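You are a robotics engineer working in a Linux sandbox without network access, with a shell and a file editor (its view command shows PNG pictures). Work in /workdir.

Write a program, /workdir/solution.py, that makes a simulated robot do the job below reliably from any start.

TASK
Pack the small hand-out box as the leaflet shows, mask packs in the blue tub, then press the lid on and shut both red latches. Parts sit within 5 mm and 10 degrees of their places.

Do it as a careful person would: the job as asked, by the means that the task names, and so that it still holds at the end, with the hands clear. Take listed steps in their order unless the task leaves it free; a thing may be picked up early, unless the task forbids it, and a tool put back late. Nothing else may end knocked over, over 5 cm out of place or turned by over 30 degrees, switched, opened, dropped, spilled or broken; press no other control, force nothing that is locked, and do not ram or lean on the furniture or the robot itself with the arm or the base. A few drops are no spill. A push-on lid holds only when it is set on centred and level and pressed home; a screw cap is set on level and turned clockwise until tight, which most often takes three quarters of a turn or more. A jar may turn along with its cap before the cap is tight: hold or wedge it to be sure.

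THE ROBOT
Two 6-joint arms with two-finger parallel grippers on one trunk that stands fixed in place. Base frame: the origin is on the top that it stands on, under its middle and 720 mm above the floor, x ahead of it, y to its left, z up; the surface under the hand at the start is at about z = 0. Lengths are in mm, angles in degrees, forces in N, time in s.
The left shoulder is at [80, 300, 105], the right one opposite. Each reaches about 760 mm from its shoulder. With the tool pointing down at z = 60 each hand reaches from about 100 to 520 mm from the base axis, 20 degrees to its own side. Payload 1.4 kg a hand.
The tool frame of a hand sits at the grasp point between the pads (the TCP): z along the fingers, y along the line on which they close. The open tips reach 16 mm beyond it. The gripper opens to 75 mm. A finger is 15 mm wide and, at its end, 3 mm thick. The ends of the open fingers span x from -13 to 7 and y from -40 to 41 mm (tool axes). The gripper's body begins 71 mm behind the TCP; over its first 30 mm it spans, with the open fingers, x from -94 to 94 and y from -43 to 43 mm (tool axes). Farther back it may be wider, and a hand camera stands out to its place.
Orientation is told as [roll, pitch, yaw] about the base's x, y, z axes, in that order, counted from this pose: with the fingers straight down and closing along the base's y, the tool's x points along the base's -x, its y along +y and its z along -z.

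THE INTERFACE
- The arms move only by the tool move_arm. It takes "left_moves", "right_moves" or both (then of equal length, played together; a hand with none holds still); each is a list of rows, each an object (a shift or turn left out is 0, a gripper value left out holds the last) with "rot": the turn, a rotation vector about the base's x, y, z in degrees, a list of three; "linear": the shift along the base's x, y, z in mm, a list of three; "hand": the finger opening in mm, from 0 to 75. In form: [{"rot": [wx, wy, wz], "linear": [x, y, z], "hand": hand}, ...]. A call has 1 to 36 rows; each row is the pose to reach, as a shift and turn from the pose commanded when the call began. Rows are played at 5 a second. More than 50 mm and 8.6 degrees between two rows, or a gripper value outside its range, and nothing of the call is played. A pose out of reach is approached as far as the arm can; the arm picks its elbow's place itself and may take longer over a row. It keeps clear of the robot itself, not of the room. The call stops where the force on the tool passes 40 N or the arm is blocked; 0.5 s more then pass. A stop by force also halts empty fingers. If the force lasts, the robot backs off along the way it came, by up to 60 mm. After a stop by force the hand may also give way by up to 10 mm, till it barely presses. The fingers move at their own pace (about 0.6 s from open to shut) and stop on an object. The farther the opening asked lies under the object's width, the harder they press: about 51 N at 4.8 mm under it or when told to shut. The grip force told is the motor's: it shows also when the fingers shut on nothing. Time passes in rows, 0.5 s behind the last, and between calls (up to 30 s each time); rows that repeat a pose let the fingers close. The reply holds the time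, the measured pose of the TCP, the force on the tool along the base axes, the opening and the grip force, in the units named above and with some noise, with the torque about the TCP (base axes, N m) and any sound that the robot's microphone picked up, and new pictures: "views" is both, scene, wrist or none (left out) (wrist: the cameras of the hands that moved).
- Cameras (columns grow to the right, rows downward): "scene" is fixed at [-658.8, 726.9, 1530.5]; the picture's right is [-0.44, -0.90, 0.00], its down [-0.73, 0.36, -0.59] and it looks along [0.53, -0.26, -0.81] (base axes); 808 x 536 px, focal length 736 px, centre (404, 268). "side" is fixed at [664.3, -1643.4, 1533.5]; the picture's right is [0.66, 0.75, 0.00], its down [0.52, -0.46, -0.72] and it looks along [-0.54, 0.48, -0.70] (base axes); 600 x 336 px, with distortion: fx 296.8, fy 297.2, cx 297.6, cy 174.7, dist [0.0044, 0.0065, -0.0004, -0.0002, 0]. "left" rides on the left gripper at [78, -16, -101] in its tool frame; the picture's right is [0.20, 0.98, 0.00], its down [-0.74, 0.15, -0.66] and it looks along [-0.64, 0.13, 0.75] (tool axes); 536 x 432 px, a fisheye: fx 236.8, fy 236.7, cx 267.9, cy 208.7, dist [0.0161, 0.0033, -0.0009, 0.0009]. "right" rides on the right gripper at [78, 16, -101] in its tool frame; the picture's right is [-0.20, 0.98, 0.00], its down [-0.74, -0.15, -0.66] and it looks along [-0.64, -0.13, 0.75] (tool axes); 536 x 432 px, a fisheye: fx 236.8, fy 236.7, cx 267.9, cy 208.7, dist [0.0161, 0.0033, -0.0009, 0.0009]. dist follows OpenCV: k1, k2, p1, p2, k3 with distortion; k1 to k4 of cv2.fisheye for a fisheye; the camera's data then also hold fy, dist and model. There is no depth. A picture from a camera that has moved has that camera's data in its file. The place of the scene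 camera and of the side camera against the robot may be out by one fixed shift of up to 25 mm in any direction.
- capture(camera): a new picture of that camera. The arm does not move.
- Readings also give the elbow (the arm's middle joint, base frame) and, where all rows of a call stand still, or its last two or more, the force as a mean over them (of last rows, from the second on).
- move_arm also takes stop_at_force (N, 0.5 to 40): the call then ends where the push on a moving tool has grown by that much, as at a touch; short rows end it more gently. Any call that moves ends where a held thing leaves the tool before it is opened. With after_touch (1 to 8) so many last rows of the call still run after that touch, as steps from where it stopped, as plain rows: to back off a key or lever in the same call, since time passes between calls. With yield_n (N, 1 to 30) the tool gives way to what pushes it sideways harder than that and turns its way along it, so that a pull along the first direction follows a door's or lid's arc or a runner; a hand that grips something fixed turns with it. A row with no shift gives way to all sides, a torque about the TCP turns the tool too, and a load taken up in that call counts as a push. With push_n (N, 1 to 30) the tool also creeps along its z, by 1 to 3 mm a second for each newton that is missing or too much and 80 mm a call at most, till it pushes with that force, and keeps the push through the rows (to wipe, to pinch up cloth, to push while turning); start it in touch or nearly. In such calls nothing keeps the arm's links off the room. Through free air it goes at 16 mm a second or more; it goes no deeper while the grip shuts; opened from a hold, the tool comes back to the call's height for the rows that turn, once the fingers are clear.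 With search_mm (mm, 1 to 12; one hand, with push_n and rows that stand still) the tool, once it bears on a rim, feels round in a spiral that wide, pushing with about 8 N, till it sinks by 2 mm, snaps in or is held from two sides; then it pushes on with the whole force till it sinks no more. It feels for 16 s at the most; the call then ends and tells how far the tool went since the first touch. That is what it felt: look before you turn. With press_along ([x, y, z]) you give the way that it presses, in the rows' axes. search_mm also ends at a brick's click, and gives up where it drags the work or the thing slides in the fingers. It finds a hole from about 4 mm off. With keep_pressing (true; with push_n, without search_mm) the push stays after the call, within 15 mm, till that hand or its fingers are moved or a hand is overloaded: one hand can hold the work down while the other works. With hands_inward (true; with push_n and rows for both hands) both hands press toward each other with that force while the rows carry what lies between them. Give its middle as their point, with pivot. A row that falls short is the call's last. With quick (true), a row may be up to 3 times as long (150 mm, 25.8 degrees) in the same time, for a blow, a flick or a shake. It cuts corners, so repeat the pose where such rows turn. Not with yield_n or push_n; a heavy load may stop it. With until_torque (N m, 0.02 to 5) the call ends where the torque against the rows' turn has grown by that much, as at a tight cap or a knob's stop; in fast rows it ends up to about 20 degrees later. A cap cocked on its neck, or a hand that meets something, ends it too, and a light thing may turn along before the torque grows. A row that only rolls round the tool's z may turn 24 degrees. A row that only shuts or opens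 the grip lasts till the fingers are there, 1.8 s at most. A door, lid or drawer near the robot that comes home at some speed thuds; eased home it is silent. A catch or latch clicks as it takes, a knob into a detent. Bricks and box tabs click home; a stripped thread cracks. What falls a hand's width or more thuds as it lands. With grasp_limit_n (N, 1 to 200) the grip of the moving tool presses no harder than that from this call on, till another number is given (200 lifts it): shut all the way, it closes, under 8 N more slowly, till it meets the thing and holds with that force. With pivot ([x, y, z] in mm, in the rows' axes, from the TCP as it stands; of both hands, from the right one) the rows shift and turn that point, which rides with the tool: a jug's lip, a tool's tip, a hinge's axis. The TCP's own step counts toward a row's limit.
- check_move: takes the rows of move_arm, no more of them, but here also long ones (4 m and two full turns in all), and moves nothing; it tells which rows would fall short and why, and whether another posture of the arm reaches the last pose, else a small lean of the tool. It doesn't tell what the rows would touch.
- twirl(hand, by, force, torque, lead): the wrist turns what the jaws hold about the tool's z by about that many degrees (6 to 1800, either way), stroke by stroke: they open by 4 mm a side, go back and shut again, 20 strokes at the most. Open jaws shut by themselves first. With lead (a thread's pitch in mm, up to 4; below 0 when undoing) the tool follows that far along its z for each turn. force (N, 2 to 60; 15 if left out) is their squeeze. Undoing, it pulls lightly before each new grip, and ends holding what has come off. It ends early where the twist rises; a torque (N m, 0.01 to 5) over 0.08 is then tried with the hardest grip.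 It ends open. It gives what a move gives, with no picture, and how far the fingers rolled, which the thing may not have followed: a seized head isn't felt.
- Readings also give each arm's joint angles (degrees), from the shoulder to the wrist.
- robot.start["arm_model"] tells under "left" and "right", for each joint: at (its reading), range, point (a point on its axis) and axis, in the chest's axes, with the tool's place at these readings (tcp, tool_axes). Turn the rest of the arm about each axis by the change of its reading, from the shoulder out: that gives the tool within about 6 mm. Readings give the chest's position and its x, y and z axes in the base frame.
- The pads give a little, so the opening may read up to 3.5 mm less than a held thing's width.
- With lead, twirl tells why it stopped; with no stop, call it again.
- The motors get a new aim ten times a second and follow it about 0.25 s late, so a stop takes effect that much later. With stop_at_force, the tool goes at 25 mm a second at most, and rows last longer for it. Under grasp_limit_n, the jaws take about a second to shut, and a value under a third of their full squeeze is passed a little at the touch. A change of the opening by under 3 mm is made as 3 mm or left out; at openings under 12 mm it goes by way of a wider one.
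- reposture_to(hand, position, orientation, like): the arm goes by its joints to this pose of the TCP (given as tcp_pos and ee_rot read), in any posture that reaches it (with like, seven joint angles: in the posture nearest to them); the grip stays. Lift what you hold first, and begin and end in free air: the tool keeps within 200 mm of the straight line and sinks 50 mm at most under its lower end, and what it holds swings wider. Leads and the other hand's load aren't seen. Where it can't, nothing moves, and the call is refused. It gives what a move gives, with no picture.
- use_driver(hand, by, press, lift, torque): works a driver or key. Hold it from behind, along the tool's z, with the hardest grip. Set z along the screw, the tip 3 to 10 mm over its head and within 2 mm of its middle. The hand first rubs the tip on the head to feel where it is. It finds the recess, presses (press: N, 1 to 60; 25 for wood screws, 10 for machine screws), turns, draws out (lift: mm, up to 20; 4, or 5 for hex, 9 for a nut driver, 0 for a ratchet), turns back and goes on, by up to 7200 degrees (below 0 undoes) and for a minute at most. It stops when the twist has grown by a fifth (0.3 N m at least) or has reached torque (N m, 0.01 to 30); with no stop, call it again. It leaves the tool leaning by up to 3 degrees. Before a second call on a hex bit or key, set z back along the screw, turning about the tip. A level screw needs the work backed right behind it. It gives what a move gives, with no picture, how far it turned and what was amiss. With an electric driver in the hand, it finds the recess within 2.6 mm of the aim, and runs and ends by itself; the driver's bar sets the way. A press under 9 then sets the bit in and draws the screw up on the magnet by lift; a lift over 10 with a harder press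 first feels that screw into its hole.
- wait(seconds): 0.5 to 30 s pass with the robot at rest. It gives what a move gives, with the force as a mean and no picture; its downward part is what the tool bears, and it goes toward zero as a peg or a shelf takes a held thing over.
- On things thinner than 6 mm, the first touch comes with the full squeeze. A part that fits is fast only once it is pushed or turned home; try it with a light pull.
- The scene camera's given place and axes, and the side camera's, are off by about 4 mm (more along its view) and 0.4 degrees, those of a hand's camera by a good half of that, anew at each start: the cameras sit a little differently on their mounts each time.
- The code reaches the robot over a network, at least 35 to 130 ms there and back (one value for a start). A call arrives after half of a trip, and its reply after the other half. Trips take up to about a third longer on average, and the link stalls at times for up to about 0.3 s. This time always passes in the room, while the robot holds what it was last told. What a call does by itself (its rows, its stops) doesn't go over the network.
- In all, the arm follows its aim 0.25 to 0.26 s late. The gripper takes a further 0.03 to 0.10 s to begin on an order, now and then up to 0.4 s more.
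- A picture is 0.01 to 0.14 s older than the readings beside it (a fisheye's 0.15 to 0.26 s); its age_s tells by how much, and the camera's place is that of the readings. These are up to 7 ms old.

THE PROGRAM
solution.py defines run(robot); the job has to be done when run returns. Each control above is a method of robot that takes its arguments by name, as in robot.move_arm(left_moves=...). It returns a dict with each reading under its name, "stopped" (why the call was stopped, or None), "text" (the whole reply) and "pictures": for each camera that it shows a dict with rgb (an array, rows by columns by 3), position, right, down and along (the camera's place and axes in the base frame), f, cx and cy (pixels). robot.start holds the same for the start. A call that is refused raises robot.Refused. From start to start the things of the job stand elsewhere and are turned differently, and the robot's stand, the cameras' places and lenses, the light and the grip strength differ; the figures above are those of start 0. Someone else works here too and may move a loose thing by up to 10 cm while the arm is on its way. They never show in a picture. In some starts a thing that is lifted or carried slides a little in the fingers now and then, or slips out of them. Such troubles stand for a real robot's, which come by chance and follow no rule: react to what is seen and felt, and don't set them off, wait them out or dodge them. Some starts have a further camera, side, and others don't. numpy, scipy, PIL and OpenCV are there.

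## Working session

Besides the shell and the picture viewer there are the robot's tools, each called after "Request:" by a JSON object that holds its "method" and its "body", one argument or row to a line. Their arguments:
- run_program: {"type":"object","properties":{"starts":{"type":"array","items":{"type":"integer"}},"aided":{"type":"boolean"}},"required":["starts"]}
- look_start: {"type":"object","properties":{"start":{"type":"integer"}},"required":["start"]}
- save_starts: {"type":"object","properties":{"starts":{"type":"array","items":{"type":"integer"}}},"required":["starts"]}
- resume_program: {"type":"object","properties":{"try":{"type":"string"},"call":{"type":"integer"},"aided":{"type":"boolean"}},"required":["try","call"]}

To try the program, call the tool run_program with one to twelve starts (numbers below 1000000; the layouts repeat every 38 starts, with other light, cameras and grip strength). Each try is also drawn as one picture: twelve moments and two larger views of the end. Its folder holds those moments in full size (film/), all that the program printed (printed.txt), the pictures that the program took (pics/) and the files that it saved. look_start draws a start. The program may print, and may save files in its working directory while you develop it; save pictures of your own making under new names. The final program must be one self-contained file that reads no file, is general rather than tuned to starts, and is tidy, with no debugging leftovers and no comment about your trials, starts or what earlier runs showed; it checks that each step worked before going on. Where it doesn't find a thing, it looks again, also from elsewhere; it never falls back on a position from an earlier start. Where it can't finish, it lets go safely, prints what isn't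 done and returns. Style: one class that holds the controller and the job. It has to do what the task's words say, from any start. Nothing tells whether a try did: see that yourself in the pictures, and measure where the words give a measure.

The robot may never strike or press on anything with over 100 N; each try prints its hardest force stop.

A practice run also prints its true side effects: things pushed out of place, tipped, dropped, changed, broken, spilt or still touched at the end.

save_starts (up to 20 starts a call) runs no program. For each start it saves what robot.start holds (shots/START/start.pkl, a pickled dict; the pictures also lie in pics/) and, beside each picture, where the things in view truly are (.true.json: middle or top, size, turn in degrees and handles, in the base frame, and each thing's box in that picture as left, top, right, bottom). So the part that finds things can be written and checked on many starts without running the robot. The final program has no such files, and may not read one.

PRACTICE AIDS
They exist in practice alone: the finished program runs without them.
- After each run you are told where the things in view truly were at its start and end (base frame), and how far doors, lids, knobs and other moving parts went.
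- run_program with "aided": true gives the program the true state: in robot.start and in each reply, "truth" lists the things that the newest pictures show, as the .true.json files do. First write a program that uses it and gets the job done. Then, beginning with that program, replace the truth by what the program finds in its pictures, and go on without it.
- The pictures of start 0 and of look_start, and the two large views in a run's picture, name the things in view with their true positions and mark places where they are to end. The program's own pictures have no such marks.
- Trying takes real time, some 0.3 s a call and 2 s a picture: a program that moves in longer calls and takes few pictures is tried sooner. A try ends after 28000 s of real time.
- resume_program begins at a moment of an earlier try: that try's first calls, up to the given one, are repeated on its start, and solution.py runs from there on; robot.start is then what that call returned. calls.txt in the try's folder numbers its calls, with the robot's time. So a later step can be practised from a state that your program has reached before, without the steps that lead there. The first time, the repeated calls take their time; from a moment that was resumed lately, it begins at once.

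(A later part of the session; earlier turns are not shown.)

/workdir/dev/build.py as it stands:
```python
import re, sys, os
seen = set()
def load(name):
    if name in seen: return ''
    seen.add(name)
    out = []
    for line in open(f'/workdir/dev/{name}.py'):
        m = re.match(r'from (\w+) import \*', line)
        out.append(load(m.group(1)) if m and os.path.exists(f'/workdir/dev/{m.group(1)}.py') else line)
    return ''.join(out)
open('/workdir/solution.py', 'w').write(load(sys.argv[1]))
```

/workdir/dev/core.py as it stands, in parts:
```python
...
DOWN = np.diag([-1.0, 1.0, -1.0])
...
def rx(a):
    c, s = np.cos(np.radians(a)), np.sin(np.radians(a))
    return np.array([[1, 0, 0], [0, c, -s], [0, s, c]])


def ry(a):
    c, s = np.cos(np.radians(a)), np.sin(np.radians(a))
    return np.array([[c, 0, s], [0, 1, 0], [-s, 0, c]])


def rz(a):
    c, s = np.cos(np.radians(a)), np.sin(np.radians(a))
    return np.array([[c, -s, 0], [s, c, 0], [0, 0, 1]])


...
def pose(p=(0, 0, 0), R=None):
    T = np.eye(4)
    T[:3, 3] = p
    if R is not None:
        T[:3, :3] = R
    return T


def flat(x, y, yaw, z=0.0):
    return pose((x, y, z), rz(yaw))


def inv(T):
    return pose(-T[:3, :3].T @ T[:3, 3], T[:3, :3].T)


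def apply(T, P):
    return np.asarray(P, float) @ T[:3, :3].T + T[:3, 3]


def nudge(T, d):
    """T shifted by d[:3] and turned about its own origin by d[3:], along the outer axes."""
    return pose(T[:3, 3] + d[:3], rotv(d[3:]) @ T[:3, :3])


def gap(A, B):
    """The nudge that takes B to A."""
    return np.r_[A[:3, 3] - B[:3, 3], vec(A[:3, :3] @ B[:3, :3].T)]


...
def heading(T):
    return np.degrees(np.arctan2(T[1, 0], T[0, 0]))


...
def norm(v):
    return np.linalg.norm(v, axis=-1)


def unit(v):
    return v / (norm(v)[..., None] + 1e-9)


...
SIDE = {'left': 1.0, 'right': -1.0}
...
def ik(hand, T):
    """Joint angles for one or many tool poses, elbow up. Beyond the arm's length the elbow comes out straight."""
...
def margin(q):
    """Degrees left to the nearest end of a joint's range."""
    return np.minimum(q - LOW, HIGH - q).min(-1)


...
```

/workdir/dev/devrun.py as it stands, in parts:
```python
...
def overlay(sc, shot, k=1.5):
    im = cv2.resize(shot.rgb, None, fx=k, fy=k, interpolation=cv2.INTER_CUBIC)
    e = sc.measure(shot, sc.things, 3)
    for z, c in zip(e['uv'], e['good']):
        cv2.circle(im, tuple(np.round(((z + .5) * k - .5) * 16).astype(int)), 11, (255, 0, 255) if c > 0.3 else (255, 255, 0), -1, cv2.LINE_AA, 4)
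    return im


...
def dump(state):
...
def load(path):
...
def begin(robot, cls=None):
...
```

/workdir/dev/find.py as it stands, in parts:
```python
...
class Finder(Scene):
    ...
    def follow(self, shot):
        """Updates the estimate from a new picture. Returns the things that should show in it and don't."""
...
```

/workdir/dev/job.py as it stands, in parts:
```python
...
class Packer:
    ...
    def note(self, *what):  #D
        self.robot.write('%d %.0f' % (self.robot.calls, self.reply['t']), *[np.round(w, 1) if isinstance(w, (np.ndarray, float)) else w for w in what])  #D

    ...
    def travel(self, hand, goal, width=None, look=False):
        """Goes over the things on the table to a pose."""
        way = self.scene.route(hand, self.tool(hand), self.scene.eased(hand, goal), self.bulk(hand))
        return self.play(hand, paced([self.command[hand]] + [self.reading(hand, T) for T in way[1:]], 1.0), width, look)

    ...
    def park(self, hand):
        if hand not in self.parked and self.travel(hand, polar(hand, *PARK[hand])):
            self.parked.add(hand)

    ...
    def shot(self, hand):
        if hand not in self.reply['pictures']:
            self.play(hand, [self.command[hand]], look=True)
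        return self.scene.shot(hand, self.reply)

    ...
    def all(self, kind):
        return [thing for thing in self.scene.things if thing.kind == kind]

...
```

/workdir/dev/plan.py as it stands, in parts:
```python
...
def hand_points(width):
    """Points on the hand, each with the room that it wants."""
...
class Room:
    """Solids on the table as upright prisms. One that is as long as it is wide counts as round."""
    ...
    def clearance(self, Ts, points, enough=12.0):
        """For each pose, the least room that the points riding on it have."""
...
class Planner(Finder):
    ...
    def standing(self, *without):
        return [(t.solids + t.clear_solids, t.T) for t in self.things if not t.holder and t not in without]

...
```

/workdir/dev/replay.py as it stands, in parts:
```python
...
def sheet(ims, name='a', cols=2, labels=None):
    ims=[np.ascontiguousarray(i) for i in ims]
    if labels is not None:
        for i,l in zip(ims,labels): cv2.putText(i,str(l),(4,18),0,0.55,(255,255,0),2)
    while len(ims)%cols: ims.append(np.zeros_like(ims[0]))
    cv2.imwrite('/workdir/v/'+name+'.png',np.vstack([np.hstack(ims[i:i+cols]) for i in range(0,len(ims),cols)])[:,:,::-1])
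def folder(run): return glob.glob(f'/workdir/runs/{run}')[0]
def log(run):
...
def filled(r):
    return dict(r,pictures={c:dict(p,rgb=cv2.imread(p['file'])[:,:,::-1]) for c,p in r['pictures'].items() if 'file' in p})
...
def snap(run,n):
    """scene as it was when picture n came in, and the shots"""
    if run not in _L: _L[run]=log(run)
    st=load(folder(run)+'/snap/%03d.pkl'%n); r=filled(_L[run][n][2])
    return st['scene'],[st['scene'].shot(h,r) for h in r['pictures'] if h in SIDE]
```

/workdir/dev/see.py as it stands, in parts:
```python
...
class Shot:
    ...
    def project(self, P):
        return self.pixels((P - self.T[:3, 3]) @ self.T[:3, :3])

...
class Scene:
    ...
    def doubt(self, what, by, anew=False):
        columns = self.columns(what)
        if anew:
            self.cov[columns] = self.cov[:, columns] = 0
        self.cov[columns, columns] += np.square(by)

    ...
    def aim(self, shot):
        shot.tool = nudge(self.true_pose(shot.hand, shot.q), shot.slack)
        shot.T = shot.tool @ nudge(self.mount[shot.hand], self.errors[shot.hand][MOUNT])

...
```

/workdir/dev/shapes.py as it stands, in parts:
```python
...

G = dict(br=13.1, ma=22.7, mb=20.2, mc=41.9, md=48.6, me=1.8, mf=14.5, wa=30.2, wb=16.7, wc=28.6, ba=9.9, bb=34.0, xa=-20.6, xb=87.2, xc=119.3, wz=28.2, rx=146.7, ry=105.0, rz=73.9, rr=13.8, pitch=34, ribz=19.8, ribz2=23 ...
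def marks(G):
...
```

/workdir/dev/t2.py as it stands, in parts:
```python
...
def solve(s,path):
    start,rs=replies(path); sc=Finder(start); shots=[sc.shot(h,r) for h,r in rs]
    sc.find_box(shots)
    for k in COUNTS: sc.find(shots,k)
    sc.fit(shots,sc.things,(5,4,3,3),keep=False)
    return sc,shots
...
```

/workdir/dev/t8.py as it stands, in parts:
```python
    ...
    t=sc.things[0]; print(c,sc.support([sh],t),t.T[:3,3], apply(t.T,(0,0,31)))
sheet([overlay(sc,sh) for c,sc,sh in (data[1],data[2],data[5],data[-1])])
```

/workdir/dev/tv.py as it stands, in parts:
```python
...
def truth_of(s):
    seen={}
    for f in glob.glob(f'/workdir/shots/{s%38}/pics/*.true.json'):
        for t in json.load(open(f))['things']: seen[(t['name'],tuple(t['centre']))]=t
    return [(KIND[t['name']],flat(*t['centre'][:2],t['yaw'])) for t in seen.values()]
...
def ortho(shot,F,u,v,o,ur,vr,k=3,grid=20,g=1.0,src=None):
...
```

Request:
{"method": "resume_program", "body": {
  "try": "010_start0",
  "call": 19,
  "aided": true
}}

```text
start 0: the program ran to its end; ended at 130 s after 27 calls; force stops 0; side effects: none; picture: runs/012_start0/film.png
truly, at the start (base frame, mm): hand-out box middle [235.0, 209.0, 38.0], turned 91.0 degrees; mask tub middle [532.0, 252.0, 22.0], turned 92.0 degrees; face mask pack middle [592.0, 389.0, 28.0], turned -2.0 degrees; pocket wipes pack middle [162.0, -212.0, 28.0], turned -28.0 degrees; pocket gel bottle middle [430.0, -328.0, 33.0], turned 161.0 degrees; face mask pack middle [332.0, 448.0, 28.0], turned -6.0 degrees; pocket wipes pack middle [241.0, -81.0, 28.0], turned -72.0 degrees; pocket gel bottle middle [430.0, 100.0, 33.0], turned 90.0 degrees; face mask pack middle [181.0, 653.0, 28.0], turned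 -45.0 degrees; pocket wipes pack middle [491.0, -178.0, 28.0], turned 170.0 degrees; pocket gel bottle middle [409.0, 36.0, 33.0], turned -73.0 degrees; face mask pack middle [114.0, 417.0, 28.0], turned -8.0 degrees; pocket wipes pack middle [344.0, -54.0, 28.0], turned 138.0 degrees; pocket gel bottle middle [561.0, 135.0, 33.0], turned -133.0 degrees; face mask pack middle [234.0, 460.0, 28.0], turned 85.0 degrees; pocket wipes pack middle [311.0, -344.0, 28.0], turned -70.0 degrees
truly, at the end (base frame, mm): hand-out box middle [235.0, 191.0, 38.0], turned 92.0 degrees; mask tub middle [532.0, 252.0, 22.0], turned 92.0 degrees; face mask pack middle [592.0, 389.0, 28.0], turned -2.0 degrees; pocket wipes pack middle [162.0, -212.0, 28.0], turned -28.0 degrees; pocket gel bottle middle [430.0, -328.0, 33.0], turned 161.0 degrees; face mask pack middle [332.0, 448.0, 28.0], turned -6.0 degrees; pocket wipes pack middle [241.0, -81.0, 28.0], turned -72.0 degrees; pocket gel bottle middle [430.0, 100.0, 33.0], turned 90.0 degrees; face mask pack middle [181.0, 653.0, 28.0], turned -45.0 degrees; pocket wipes pack middle [491.0, -178.0, 28.0], turned 170.0 degrees; pocket gel bottle middle [409.0, 36.0, 33.0], turned -73.0 degrees; face mask pack middle [114.0, 417.0, 28.0], turned -8.0 degrees; pocket wipes pack middle [344.0, -54.0, 28.0], turned 138.0 degrees; pocket gel bottle middle [561.0, 135.0, 33.0], turned -133.0 degrees; face mask pack middle [234.0, 460.0, 28.0], turned 85.0 degrees; pocket wipes pack middle [311.0, -344.0, 28.0], turned -70.0 degrees
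```

```bash
cd /workdir/runs; cut -c1-420 012_start0/notes.txt
```

```text
19 67 observer 0.8 [-0.  -0.4  0.9] [ 219.6 -178.7  152.8]
22 80 look [-0. -0.  0.  0.  0. -0.] li0.90/431 
23 82 look [ 0.1  0.  -0.   0.   0.  -0. ] li0.81/549 
23 82    over [-1.4  0.4 -6.5 -0.6  1.1  0.8]
24 84    line [-0.8 -0.1 -1.   0.1  0.  -0. ]
25 87    at [ 0.2 -0.1  1.5  0.2 -0.1 -0. ]
26 88 grip 17.7 30.9
27 93 look [ 0.   0.  -0.1 -0.1 -0.   0. ] li*0.79/563 
27 93    in hand [ 0.7 -0.   0.1  0.2  0.2 -0.2] 17.7 
29 97 look [-0.  -0.1 -0.1 -0.  -0.   0. ] li*0.79/561 
29 97    in hand [ 0.  0.  0. -0.  0.  0.] 17.7 
30 100    line [ 1.9 -0.2 -0.4  0.4 -1.  -0.7]
31 102    line [ 1.6  0.1 -0.   0.2 -0.5 -0.2]
32 104    line [ 0.9 -0.2 -1.  -0.3 -0.3  0.1]
34 107 stop stopped in row 11 (left hand): the force on the tool changed by as much as  [ 7.4  1.9  4.   0.6 -2.8 -0.5] [-2.0, 0.3, 0.2]
34 107 touch [-0.8 -2.8  2.2 -1.   0.   0.3] [-2.0, 0.3, 0.2]
36 TEXT ['heard: snap']
36 112 push 8 [-1.  -7.5 -0.1 -2.7 -0.2  0.2] [-0.1, 4.9, 10.8] 0.1, 244.1]
left joints allow a turn about the tool's z of: [30.0, -230.0]
chest position: [-0.0, -0.0, 105.1]
chest axes: [[1.0, 0.0, 0.0001], [0.0, 1.0, 0.0001], [-0.0001, -0.0001, 1.0]]
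heard: snap
38 116 push 15 [-1.2 -8.9 -2.1 -3.1 -0.   0.3] [0.4, 8.1, 17.8] : [17.1, -500.1, 244.1]
left joints allow a turn about the tool's z of: [30.0, -230.0]
chest position: [-0.0, -0.0, 105.1]
chest axes: [[1.0, 0.0, 0.0001], [0.0, 1.0, 0.0001], [-0.0001, -0.0001, 1.0]]
40 120 push 22 [ -0.7 -13.1  -3.1  -4.4  -0.    0.2] [-3.0, 3.8, 17.9] : [17.1, -500.1, 244.1]
left joints allow a turn about the tool's z of: [30.0, -230.0]
chest position: [-0.0, -0.0, 105.1]
chest axes: [[1.0, 0.0, 0.0002], [0.0, 1.0, 0.0001], [-0.0002, -0.0001, 1.0]]
42 125 push 30 [ -1.9 -24.2  -7.8  -8.1   0.3   0.2] [-1.3, 4.0, 27.2] : [17.1, -500.1, 244.1]
left joints allow a turn about the tool's z of: [30.0, -230.0]
chest position: [-0.0, -0.0, 105.1]
chest axes: [[1.0, 0.0, 0.0002], [0.0, 1.0, 0.0002], [-0.0002, -0.0002, 1.0]]
45 129 look [-0.   0.   0.1 -0.1 -0.   0. ] bo0.54/44 li0.44/492 
45 129 rests [  4.7 -20.9  -5.7  -4.4  -3.   -2.9]
```

```bash
cd /workdir/dev; python3 - <<'E'
from replay import *
L=log('012_start0'); ims=[]; ns=[n for n in L if 'right' in L[n][2]['pictures']]
print(ns)
for n in (28,33,35,37,43,46):
    im=filled(L[n][2])['pictures']['right']['rgb'][:300]
    ims.append(cv2.resize(np.rot90(im,1)[90:446,:260],None,fx=2,fy=2,interpolation=cv2.INTER_CUBIC))
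sheet(ims,cols=3,labels=(28,33,35,37,43,46))
E
```

```text
[21, 28, 33, 35, 37, 39, 41, 43, 46]
```

View /workdir/v/a.png

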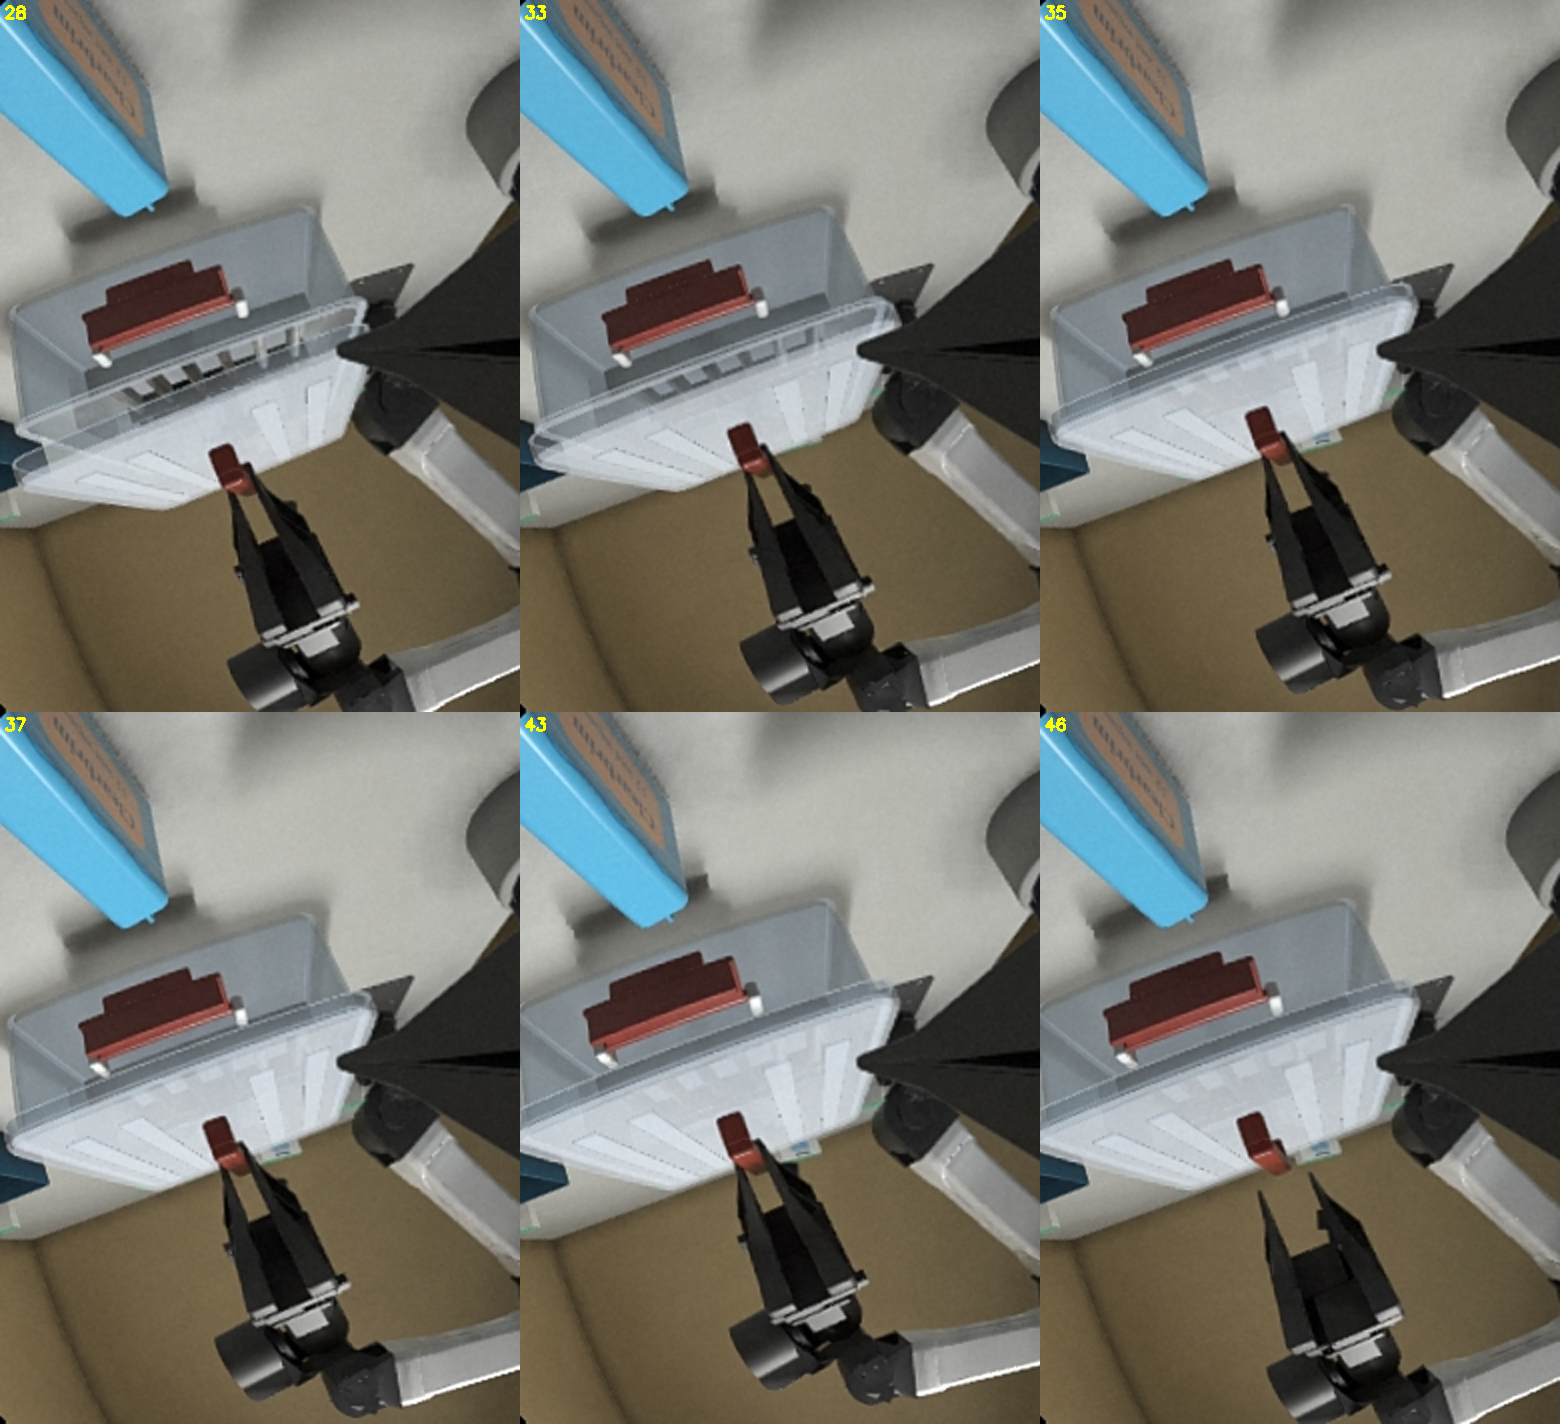

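```bash
cd /workdir/dev; tail -3 ../runs/012_start0/calls.txt | cut -c1-150; ls ../runs/012_start0/ck; cat > ex3.py <<'E'
from devrun import *

class Ex(Packer):
    def watch(self, hand, target, eye, zmin=95):
        sc, best = self.scene, None
        rng = np.random.default_rng(0)
        for _ in range(6000):
            R = rz(rng.uniform(-180, 180)) @ ry(rng.uniform(0, 85)) @ rz(rng.uniform(-180, 180)) @ DOWN
            T = pose(eye - R @ sc.mount[hand][:3, 3], R)
            cam = T @ sc.mount[hand]
            d = unit(target - cam[:3, 3]) @ cam[:3, :3]
            if d[2] < 0.7 or d[1] > -0.15 and abs(d[0]) < 0.4 or margin(ik(hand, T)) < 4:
                continue
            P = hand_points(0)
            clear = Room(sc.standing()).clearance(T[None], P, 20)[0]
            c = -d[2] - clear / 40
            if clear > 8 and (best is None or c < best[0]):
                best = (c, T, d)
        self.note('watch', best and best[2])
        if best:
            self.travel(hand, best[1], 0, look=True)
        return best

    def run(self):
        sc = self.scene
        box = self.all('box')[0]
        lid = self.all('lid')[0]
        box.T = nudge(box.T, np.array([0, -18, 0, 0, 0, 1.]))
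        lid.T = box.T @ flat(0, 0, 0, 70)
        self.note(box.T[:3, 3], heading(box.T))
        self.park('left')
        target = np.array([235, 20, 60.])
        for eye in ((330, 10, 105), (130, 10, 105), (330, -10, 130), (235, -20, 150), (300, -50, 110)):
            self.watch('right', target, np.array(eye, float))

def run(robot):
    try:
        begin(robot, Ex).run()
    except Exception:
        print(traceback.format_exc())
E
echo '{"steps": 2, "order": ["lid"], "resume": ["012_start0", 46]}' > conf.json; python3 build.py ex3
```

```text
44 126.6 s move_arm
45 128.7 s move_arm
46 130.0 s move_arm
033.pkl
043.pkl
046.pkl
```

Request:
{"method": "resume_program", "body": {
  "try": "012_start0",
  "call": 46
}}

```text
start 0: the program ran to its end; ended at 159 s after 4 calls; force stops 0; side effects: none; picture: runs/013_start0/film.png
truly, at the start (base frame, mm): hand-out box middle [235.0, 209.0, 38.0], turned 91.0 degrees; mask tub middle [532.0, 252.0, 22.0], turned 92.0 degrees; face mask pack middle [592.0, 389.0, 28.0], turned -2.0 degrees; pocket wipes pack middle [162.0, -212.0, 28.0], turned -28.0 degrees; pocket gel bottle middle [430.0, -328.0, 33.0], turned 161.0 degrees; face mask pack middle [332.0, 448.0, 28.0], turned -6.0 degrees; pocket wipes pack middle [241.0, -81.0, 28.0], turned -72.0 degrees; pocket gel bottle middle [430.0, 100.0, 33.0], turned 90.0 degrees; face mask pack middle [181.0, 653.0, 28.0], turned -45.0 degrees; pocket wipes pack middle [491.0, -178.0, 28.0], turned 170.0 degrees; pocket gel bottle middle [409.0, 36.0, 33.0], turned -73.0 degrees; face mask pack middle [114.0, 417.0, 28.0], turned -8.0 degrees; pocket wipes pack middle [344.0, -54.0, 28.0], turned 138.0 degrees; pocket gel bottle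 middle [561.0, 135.0, 33.0], turned -133.0 degrees; face mask pack middle [234.0, 460.0, 28.0], turned 85.0 degrees; pocket wipes pack middle [311.0, -344.0, 28.0], turned -70.0 degrees
truly, at the end (base frame, mm): hand-out box middle [235.0, 191.0, 38.0], turned 92.0 degrees; mask tub middle [532.0, 252.0, 22.0], turned 92.0 degrees; face mask pack middle [592.0, 389.0, 28.0], turned -2.0 degrees; pocket wipes pack middle [162.0, -212.0, 28.0], turned -28.0 degrees; pocket gel bottle middle [430.0, -328.0, 33.0], turned 161.0 degrees; face mask pack middle [332.0, 448.0, 28.0], turned -6.0 degrees; pocket wipes pack middle [241.0, -81.0, 28.0], turned -72.0 degrees; pocket gel bottle middle [430.0, 100.0, 33.0], turned 90.0 degrees; face mask pack middle [181.0, 653.0, 28.0], turned -45.0 degrees; pocket wipes pack middle [491.0, -178.0, 28.0], turned 170.0 degrees; pocket gel bottle middle [409.0, 36.0, 33.0], turned -73.0 degrees; face mask pack middle [114.0, 417.0, 28.0], turned -8.0 degrees; pocket wipes pack middle [344.0, -54.0, 28.0], turned 138.0 degrees; pocket gel bottle middle [561.0, 135.0, 33.0], turned -133.0 degrees; face mask pack middle [234.0, 460.0, 28.0], turned 85.0 degrees; pocket gel bottle middle [504.0, -297.0, 33.0], turned 4.0 degrees
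```

```bash
cd /workdir/runs; cut -c1-220 013_start0/notes.txt; cd ../dev;  python3 - <<'E'
from replay import *
L=log('013_start0'); ims=[]; ns=[n for n in L if 'right' in L[n][2]['pictures']]
for n in ns:
    im=filled(L[n][2])['pictures']['right']['rgb'][:330]
    ims.append(cv2.resize((255*(im/255.)**0.7).astype(np.uint8),None,fx=1.5,fy=1.5,interpolation=cv2.INTER_CUBIC))
sheet(ims,cols=2,labels=ns)
E
```

```text
46 130 [238.1 188.3  -0. ] 91.3
47 135 watch None
47 135 watch None
47 135 watch [0.6 0.  0.8]
48 143 watch [-0.2 -0.5  0.9]
49 152 watch [ 0.4 -0.4  0.9]
```

View /workdir/v/a.png

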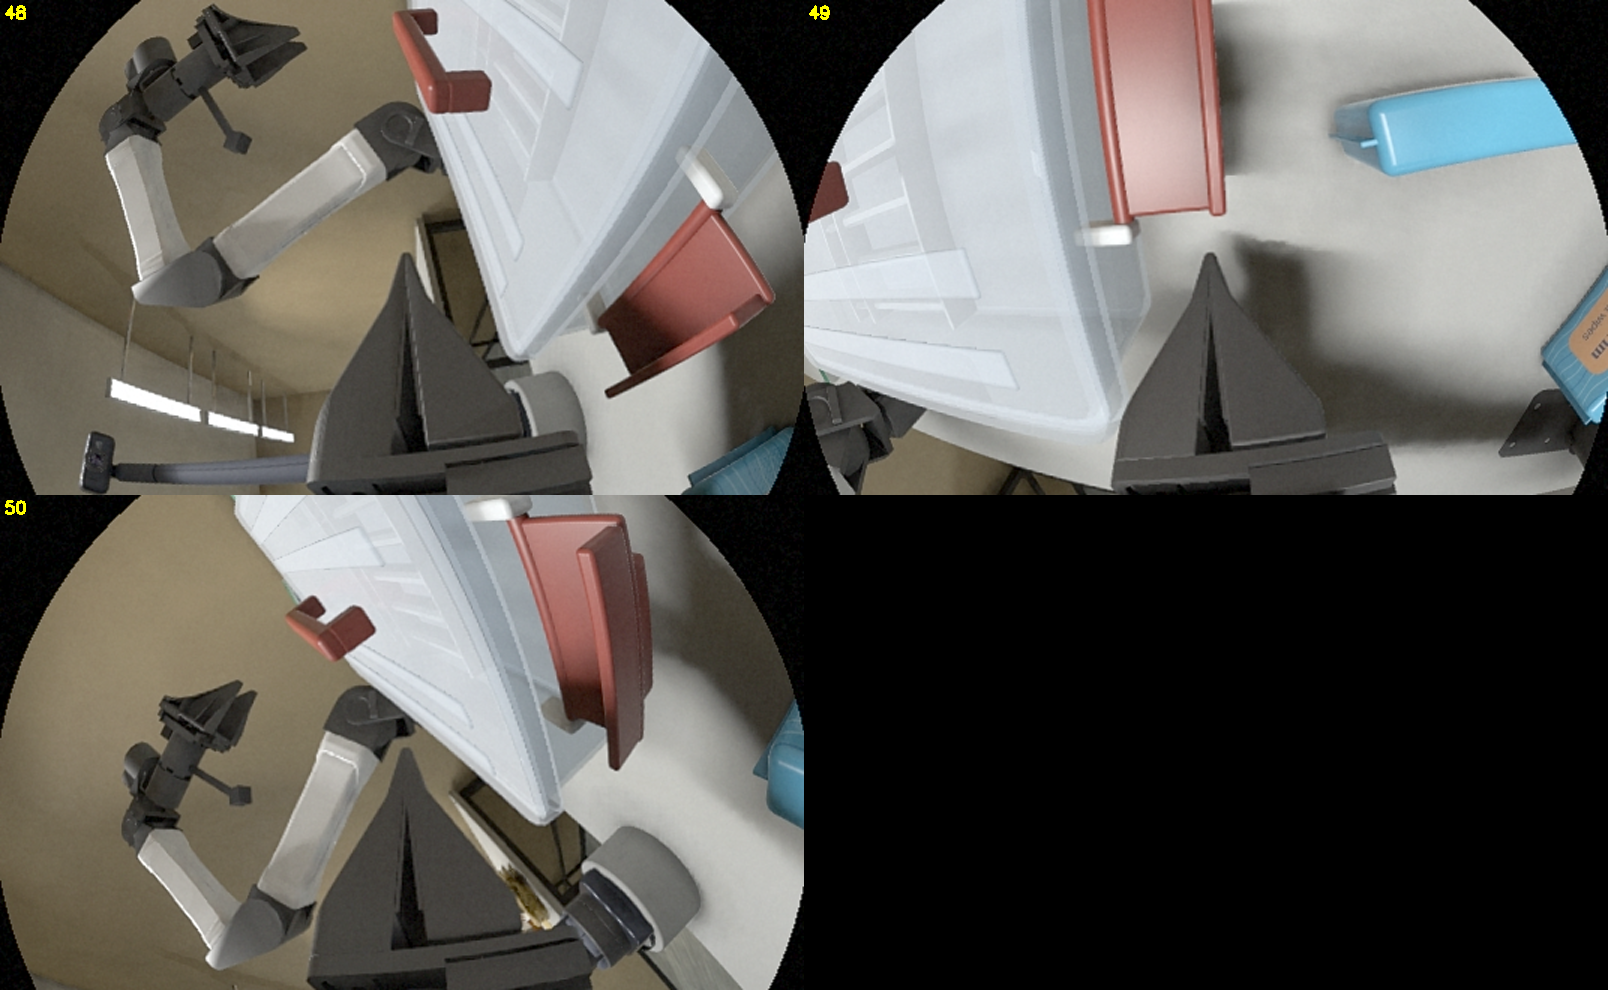

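```bash
cd /workdir/dev; cat > t10.py <<'E'
from replay import *
import tv
sc,(s48,)=snap('013_start0',48); shots=[s48]
L=log('013_start0')
for n in (49,50): shots.append(sc.shot('right',filled(L[n][2])))
box=[t for t in sc.things if t.kind=='box'][0]; lid=[t for t in sc.things if t.kind=='lid'][0]
sc.doubt(box,(3,3,0,0,0,1)); sc.doubt(lid,(3,3,2,1,1,1))
for s in shots: sc.follow(s); print(s.shares and {t.kind:np.round(v,2) for t,v in s.shares.items() if t in (box,lid)})
for s in shots: sc.aim(s)
print(gap(lid.T,box.T@flat(0,0,0,70)), box.T[:3,3],heading(box.T))
def ray(s,uv):
    x=(np.array(uv)-s.centre)/s.focal; r=norm(x); th=r
    for _ in range(20): th=r/np.polyval(s.dist,th*th)
    return s.T[:3,:3]@np.r_[x/r*np.sin(th),np.cos(th)]
def tri(obs):
    A=np.zeros((3,3));b=np.zeros(3)
    for i,uv in obs:
        s=shots[i]; uv=(np.array(uv)-[(0,0),(804,0),(0,495)][i]+.5)/1.5-.5; d=ray(s,uv); M=np.eye(3)-np.outer(d,d); A+=M; b+=M@s.T[:3,3]
    p=np.linalg.solve(A,b); return apply(inv(box.T),p), [round(float(norm(shots[i].project(p)*1.5+[(0,0),(804,0),(0,495)][i]-uv)),1) for i,uv in obs]
for name,obs in dict(hinge_near=[(0,(706,208)),(2,(520,522))],hinge_far=[(0,(601,322)),(1,(1122,220)),(2,(570,716))],
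    plate_near=[(0,(771,297)),(2,(622,518))],lip_near=[(0,(737,321)),(2,(584,552))],lip_far=[(0,(609,395)),(1,(1217,211)),(2,(616,766))]).items(): print(name,*tri(obs))
sg=np.sign(apply(inv(box.T),[235,20,0])[0])
ims=[]
for i,y in ((0,-36),(2,-36),(2,-24),(2,24)):
    ys=np.sign(apply(inv(box.T),shots[0].T[:3,3])[1])*-y
    ims.append(tv.ortho(shots[i],box.T,(sg,0,0),(0,0,1),(0,ys,0),(135,205),(35,90),k=8,grid=10,g=0.7))
sheet(ims+[cv2.resize(overlay(sc,s),ims[0].shape[1::-1]) for s in (shots[0],shots[2])],cols=3)
E
python3 t10.py
```

```text
{'box': array([ 0.83, 46.06]), 'lid': array([  0.76, 247.71])}
{'box': array([ 0.81, 24.68]), 'lid': array([  0.95, 189.18])}
{'box': array([ 0.41, 28.19]), 'lid': array([  0.71, 372.71])}
[-2.95  5.2   0.99 -0.09  0.27 -0.07] [242.18 185.24  -0.1 ] 90.68341474306695
hinge_near [-157.81  -31.21   54.6 ] [1.5, 1.6]
hinge_far [-157.78   39.02   56.01] [1.4, 0.9, 0.5]
plate_near [-185.27  -31.63   49.25] [0.4, 0.4]
lip_near [-187.89  -30.72   67.36] [2.0, 2.3]
lip_far [-187.14   35.49   65.59] [1.9, 2.3, 0.5]
```

View /workdir/v/a.png

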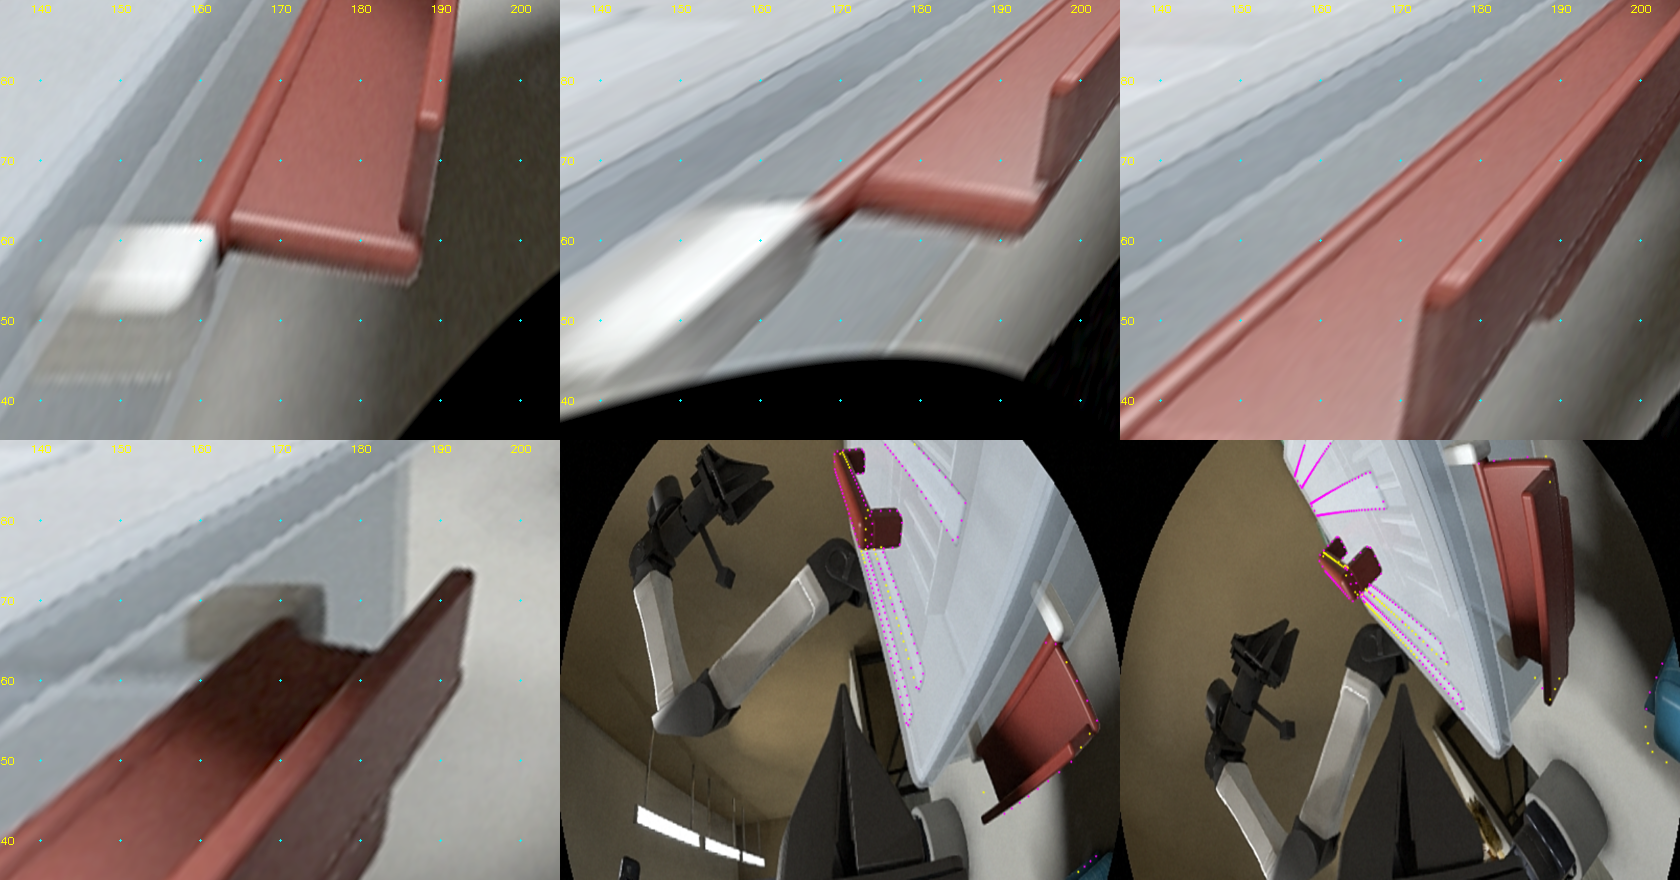

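```bash
cd /workdir/dev; cat > t7.py <<'E'
from replay import *
import copy
data=[]
def add(sc,sh,c):
    sc=copy.deepcopy(sc); sc.aim(sh); lid=[t for t in sc.things if t.kind=='lid'][0]
    sc.doubt(lid,(2,2,1,.5,.5,1)); sc.follow(sh); sh.patches=None
    if lid in sh.shares and sh.shares[lid][1]>60: data.append((c,sc,sh)); print(c,sh.shares[lid])
    sh.shares=None
for n in (22,23,27,29): sc,(sh,)=snap('012_start0',n); add(sc,sh,n)
for n in (48,49,50): sc,(sh,)=snap('013_start0',n); add(sc,sh,n)
for run in ('010_start0','010_start6'):
    L=log(run); sc=load(folder(run)+'/ck/019.pkl')['scene']
    for n in list(range(2,6))+[21,22]:
        if 'left' in L[n][2]['pictures']: add(sc,sc.shot('left',filled(L[n][2])),n)
pickle.dump(data,open('/tmp/liddata.pkl','wb'))
E
python3 t7.py; sed -i "s/^names=.*/names='hl hw hz0 hz1 hi hb hr hr2 hl2 hw2 sw s1 sl'.split()/; s/(data\[1\],data\[2\],data\[5\],data\[-1\])/(data[1],data[2],data[4],data[-1])/" t8.py; python3 t8.py
```

```text
22 (np.float64(0.8962809645386711), np.float64(432.6273102802889))
23 (np.float64(0.80852999755308), np.float64(549.0795650906056))
27 (np.float64(0.7957751666492437), np.float64(561.532359669827))
29 (np.float64(0.7859453114311177), np.float64(561.3298163067054))
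48 (np.float64(0.7380439734841382), np.float64(247.84804201894144))
49 (np.float64(0.9490058745718349), np.float64(189.96795331890834))
50 (np.float64(0.718534367560091), np.float64(370.1564811393799))
3 (np.float64(0.9298867066531147), np.float64(205.54863092860606))
21 (np.float64(0.9101608826756792), np.float64(421.3947422180371))
22 (np.float64(0.7374215548268254), np.float64(546.7190588004983))
3 (np.float64(0.9070236427174602), np.float64(151.76140306298439))
4 (np.float64(0.9080280713846746), np.float64(133.2994553317543))
21 (np.float64(0.924330173656674), np.float64(383.38457106760416))
22 (np.float64(0.889293247179009), np.float64(399.42691927584303))
{'hl': 60.74, 'hw': 8.57, 'hz0': 26.34, 'hz1': 35.99, 'hi': 50.56, 'hb': 9.01, 'hr': 2.16, 'hr2': -1.23, 'hl2': 58.48, 'hw2': 7.12, 'sw': 7.55, 's1': 40.79, 'sl': 122.01}
22 (np.float64(0.9001918284080502), 305) [611.7 587.9   1.3] [611.7 587.7  32.3]
23 (np.float64(0.8068900907622222), 341) [612.5 585.2   0.9] [612.6 585.3  31.9]
27 (np.float64(0.8084488622634609), 309) [24.   0.  27.8] [3.  0.2 5. ]
29 (np.float64(0.7994796621728069), 309) [24.   0.  27.8] [3.  0.1 5. ]
48 (np.float64(0.7681380758871019), 204) [233.3 192.3  70.2] [233.7 192.2 101.2]
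49 (np.float64(0.9492456699179636), 124) [237.1 191.7  70.2] [237.1 191.9 101.2]
50 (np.float64(0.7319943014060588), 361) [235.6 190.8  70.3] [235.9 190.7 101.3]
3 (np.float64(0.9273789831336011), 419) [612.3 593.2   0.3] [612.4 593.1  31.3]
21 (np.float64(0.9112923047702672), 299) [611.1 587.    1.3] [611.2 586.9  32.3]
22 (np.float64(0.7416044457940925), 348) [619.9 591.5   1.1] [620.1 591.5  32.1]
3 (np.float64(0.9010481872957725), 287) [611.8 467.5  -2.7] [611.6 467.2  28.3]
4 (np.float64(0.9055024700522344), 321) [611.8 472.2  -2.3] [611.7 472.3  28.7]
21 (np.float64(0.9290963215813338), 326) [607.2 466.2   2.1] [607.3 466.   33.1]
22 (np.float64(0.8953602865090862), 283) [607.5 466.9   2.3] [607.6 466.7  33.3]
```

```bash
cd /workdir/dev; sed -i 's/hl=60, hw=9, hz0=27, hz1=36, sw=7.7, hi=50, hb=7, hr=3, hr2=2, hl2=60, hw2=9,/hl=60.5, hw=8.7, hz0=26.3, hz1=36, sw=7.6, hi=49.8, hb=8.2, hr=2.3, hr2=1, hl2=59.9, hw2=8.4,/' shapes.py; cat > t11.py <<'E'
from tv import *
from plan import *
rng=np.random.default_rng(0)
for s in range(38):
    B=[T for k,T in truth_of(s) if k=='box'][0]; out=[]
    for e in (1,-1):
        F=B@flat(0,0,90-90*e); p=apply(F,(187,0,45)); row=[]
        for h in SIDE:
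            best={}
            for name,spin in (('front',0),('side',90),('side',-90)):
                for tau in range(50,-31,-10):
                    Ts=np.array([F@pose((187,0,z),ry(tau)@rx(l)@rz(spin)@DOWN)@pose((0,0,-16)) for l in (0,-15,15,-30,30,-45,45) for z in (38,)])
                    ok=margin(ik(h,Ts))>3
                    if ok.any(): ok[ok]&=Room([]).clearance(Ts[ok],hand_points(0))>3
                    if ok.any(): best[name]=max(best.get(name,(-99,0)),(tau,-(0,15,15,30,30,45,45)[np.argmax(ok)])); break
            row.append(h[0]+' '+'/'.join('%d,%d'%(best[n][0],-best[n][1]) if n in best else '-' for n in ('front','side')))
        out.append('(%4d,%4d) %-16s %-16s'%(*p[:2],*row))
    print('%2d %4d %4d %4d'%(s,*B[:2,3],heading(B)),' | '.join(out))
E
python3 t11.py
```

```text
 0  235  209   91 ( 231, 395) l 50,0/50,15     r -/-            | ( 238,  22) l 30,30/30,15    r 40,30/50,0    
 1  298   96  -18 ( 475,  38) l -10,0/0,0      r 30,45/40,45    | ( 120, 153) l 40,0/20,15     r 40,15/10,15   
 2  320    0  -84 ( 339,-185) l -20,15/0,45    r 50,0/50,0      | ( 300, 185) l 50,0/50,0      r 0,45/20,45    
 3  275    5  -84 ( 294,-180) l -10,45/0,30    r 50,0/50,0      | ( 255, 190) l 50,0/50,0      r -10,30/10,30  
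 4  248   17  102 ( 209, 199) l 50,0/50,15     r -10,15/10,45   | ( 286,-165) l -10,30/0,30    r 50,0/50,0     
 5  243  -66   11 ( 426, -30) l 30,45/50,45    r 10,30/20,45    | (  59,-101) l 30,0/-10,0     r 50,0/20,15    
 6  302  112  -87 ( 311, -74) l 20,45/30,45    r 50,0/50,0      | ( 292, 298) l 50,0/50,0      r -/-30,0       
 7  264  143   94 ( 250, 329) l 50,0/50,0      r -/-30,15       | ( 277, -43) l 20,30/30,45    r 50,15/50,0    
 8  301  111  -93 ( 291, -75) l 30,45/30,45    r 50,15/50,0     | ( 310, 297) l 50,0/50,0      r -/-30,15      
 9  238    1  178 (  51,   7) l -/-            r -/-            | ( 424,  -5) l 20,45/40,45    r 30,45/30,45   
10  282  183  -96 ( 262,  -2) l 30,30/40,30    r 40,30/50,0     | ( 301, 368) l 50,15/50,15    r -/-           
11  288  146  -85 ( 304, -40) l 20,30/30,45    r 50,0/50,0      | ( 271, 332) l 50,0/50,0      r -/-           
12  295  112  -80 ( 327, -72) l 10,30/20,45    r 50,0/50,0      | ( 262, 296) l 50,0/50,0      r -30,30/-20,15 
13  308  212  -87 ( 317,  25) l 30,30/40,30    r 50,15/50,0     | ( 298, 398) l 50,15/50,15    r -/-           
14  352  302  -90 ( 352, 115) l 40,15/50,30    r 40,30/50,0     | ( 352, 489) l 40,15/50,30    r -/-           
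15  297  171  -94 ( 283, -15) l 30,30/40,45    r 40,30/50,0     | ( 310, 357) l 50,0/50,15     r -/-           
16  316  125 -104 ( 270, -56) l 30,30/40,30    r 40,30/50,0     | ( 361, 306) l 50,15/50,15    r -/-           
17  334   -9  -99 ( 304,-193) l 0,45/10,45     r 50,0/50,0      | ( 363, 175) l 50,0/50,0      r -20,15/0,45   
18  280 -106  178 (  93, -99) l 10,0/20,15     r 50,15/20,15    | ( 466,-112) l 0,45/0,45      r 10,30/20,30   
19  264  137  -95 ( 247, -49) l 30,45/40,45    r 50,15/50,0     | ( 280, 323) l 50,0/50,0      r -/-           
20  316  189  -98 ( 289,   3) l 40,30/50,45    r 40,30/50,0     | ( 342, 374) l 50,15/50,15    r -/-           
21  340  200  -90 ( 340,  13) l 30,30/40,30    r 50,15/50,0     | ( 340, 387) l 50,15/50,15    r -/-           
22  247  -26    4 ( 433, -12) l 30,45/30,45    r 20,45/30,45    | (  60, -39) l -/-10,0        r 30,45/0,45    
23  296  217  -90 ( 296,  30) l 30,30/40,30    r 40,30/50,0     | ( 296, 404) l 50,15/50,15    r -/-           
24  277   54   -9 ( 461,  24) l 10,45/20,45    r 30,45/30,45    | (  92,  83) l 50,15/40,30    r 10,0/10,0     
25  255 -111  177 (  68,-101) l 10,0/0,0       r 50,15/50,30    | ( 441,-120) l 10,45/10,45    r 20,45/30,45   
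26  310   71 -103 ( 267,-111) l 30,45/40,45    r 50,15/50,0     | ( 352, 253) l 50,0/50,0      r -/-30,0       
27  318  226  -89 ( 321,  39) l 30,30/40,30    r 40,30/50,0     | ( 314, 412) l 50,15/50,15    r -/-           
28  224   83   87 ( 233, 269) l 50,0/50,0      r -30,15/-20,0   | ( 214,-103) l 10,30/20,30    r 50,0/50,0     
29  260   90   92 ( 253, 276) l 50,0/50,0      r -30,30/-20,15  | ( 266, -96) l 10,30/20,30    r 50,0/50,0     
30  286  101  -89 ( 289, -85) l 20,45/30,45    r 50,0/50,0      | ( 282, 287) l 50,0/50,0      r -/-20,30      
31  233   59   85 ( 249, 245) l 50,0/50,0      r -30,0/-20,0    | ( 216,-127) l 10,30/20,45    r 50,0/50,0     
32  255  134   87 ( 264, 320) l 50,0/50,0      r -/-            | ( 245, -52) l 30,45/30,30    r 50,15/50,0    
33  332  191  -92 ( 325,   4) l 30,30/40,30    r 50,15/50,0     | ( 338, 377) l 50,15/50,15    r -/-           
34  259  -59 -176 (  72, -72) l 0,0/0,0        r 50,15/40,45    | ( 445, -45) l 30,45/30,45    r 20,45/30,45   
35  290  155  179 ( 103, 158) l 50,0/20,15     r 50,15/20,15    | ( 476, 151) l 10,45/10,15    r -10,45/0,45   
36  333   -1  -87 ( 342,-187) l -10,45/0,30    r 50,0/50,0      | ( 323, 185) l 50,0/50,0      r -10,30/10,45  
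37  271   20   81 ( 300, 204) l 50,0/50,0      r -20,30/-10,15  | ( 241,-164) l 0,30/20,45     r 50,0/50,0     
```

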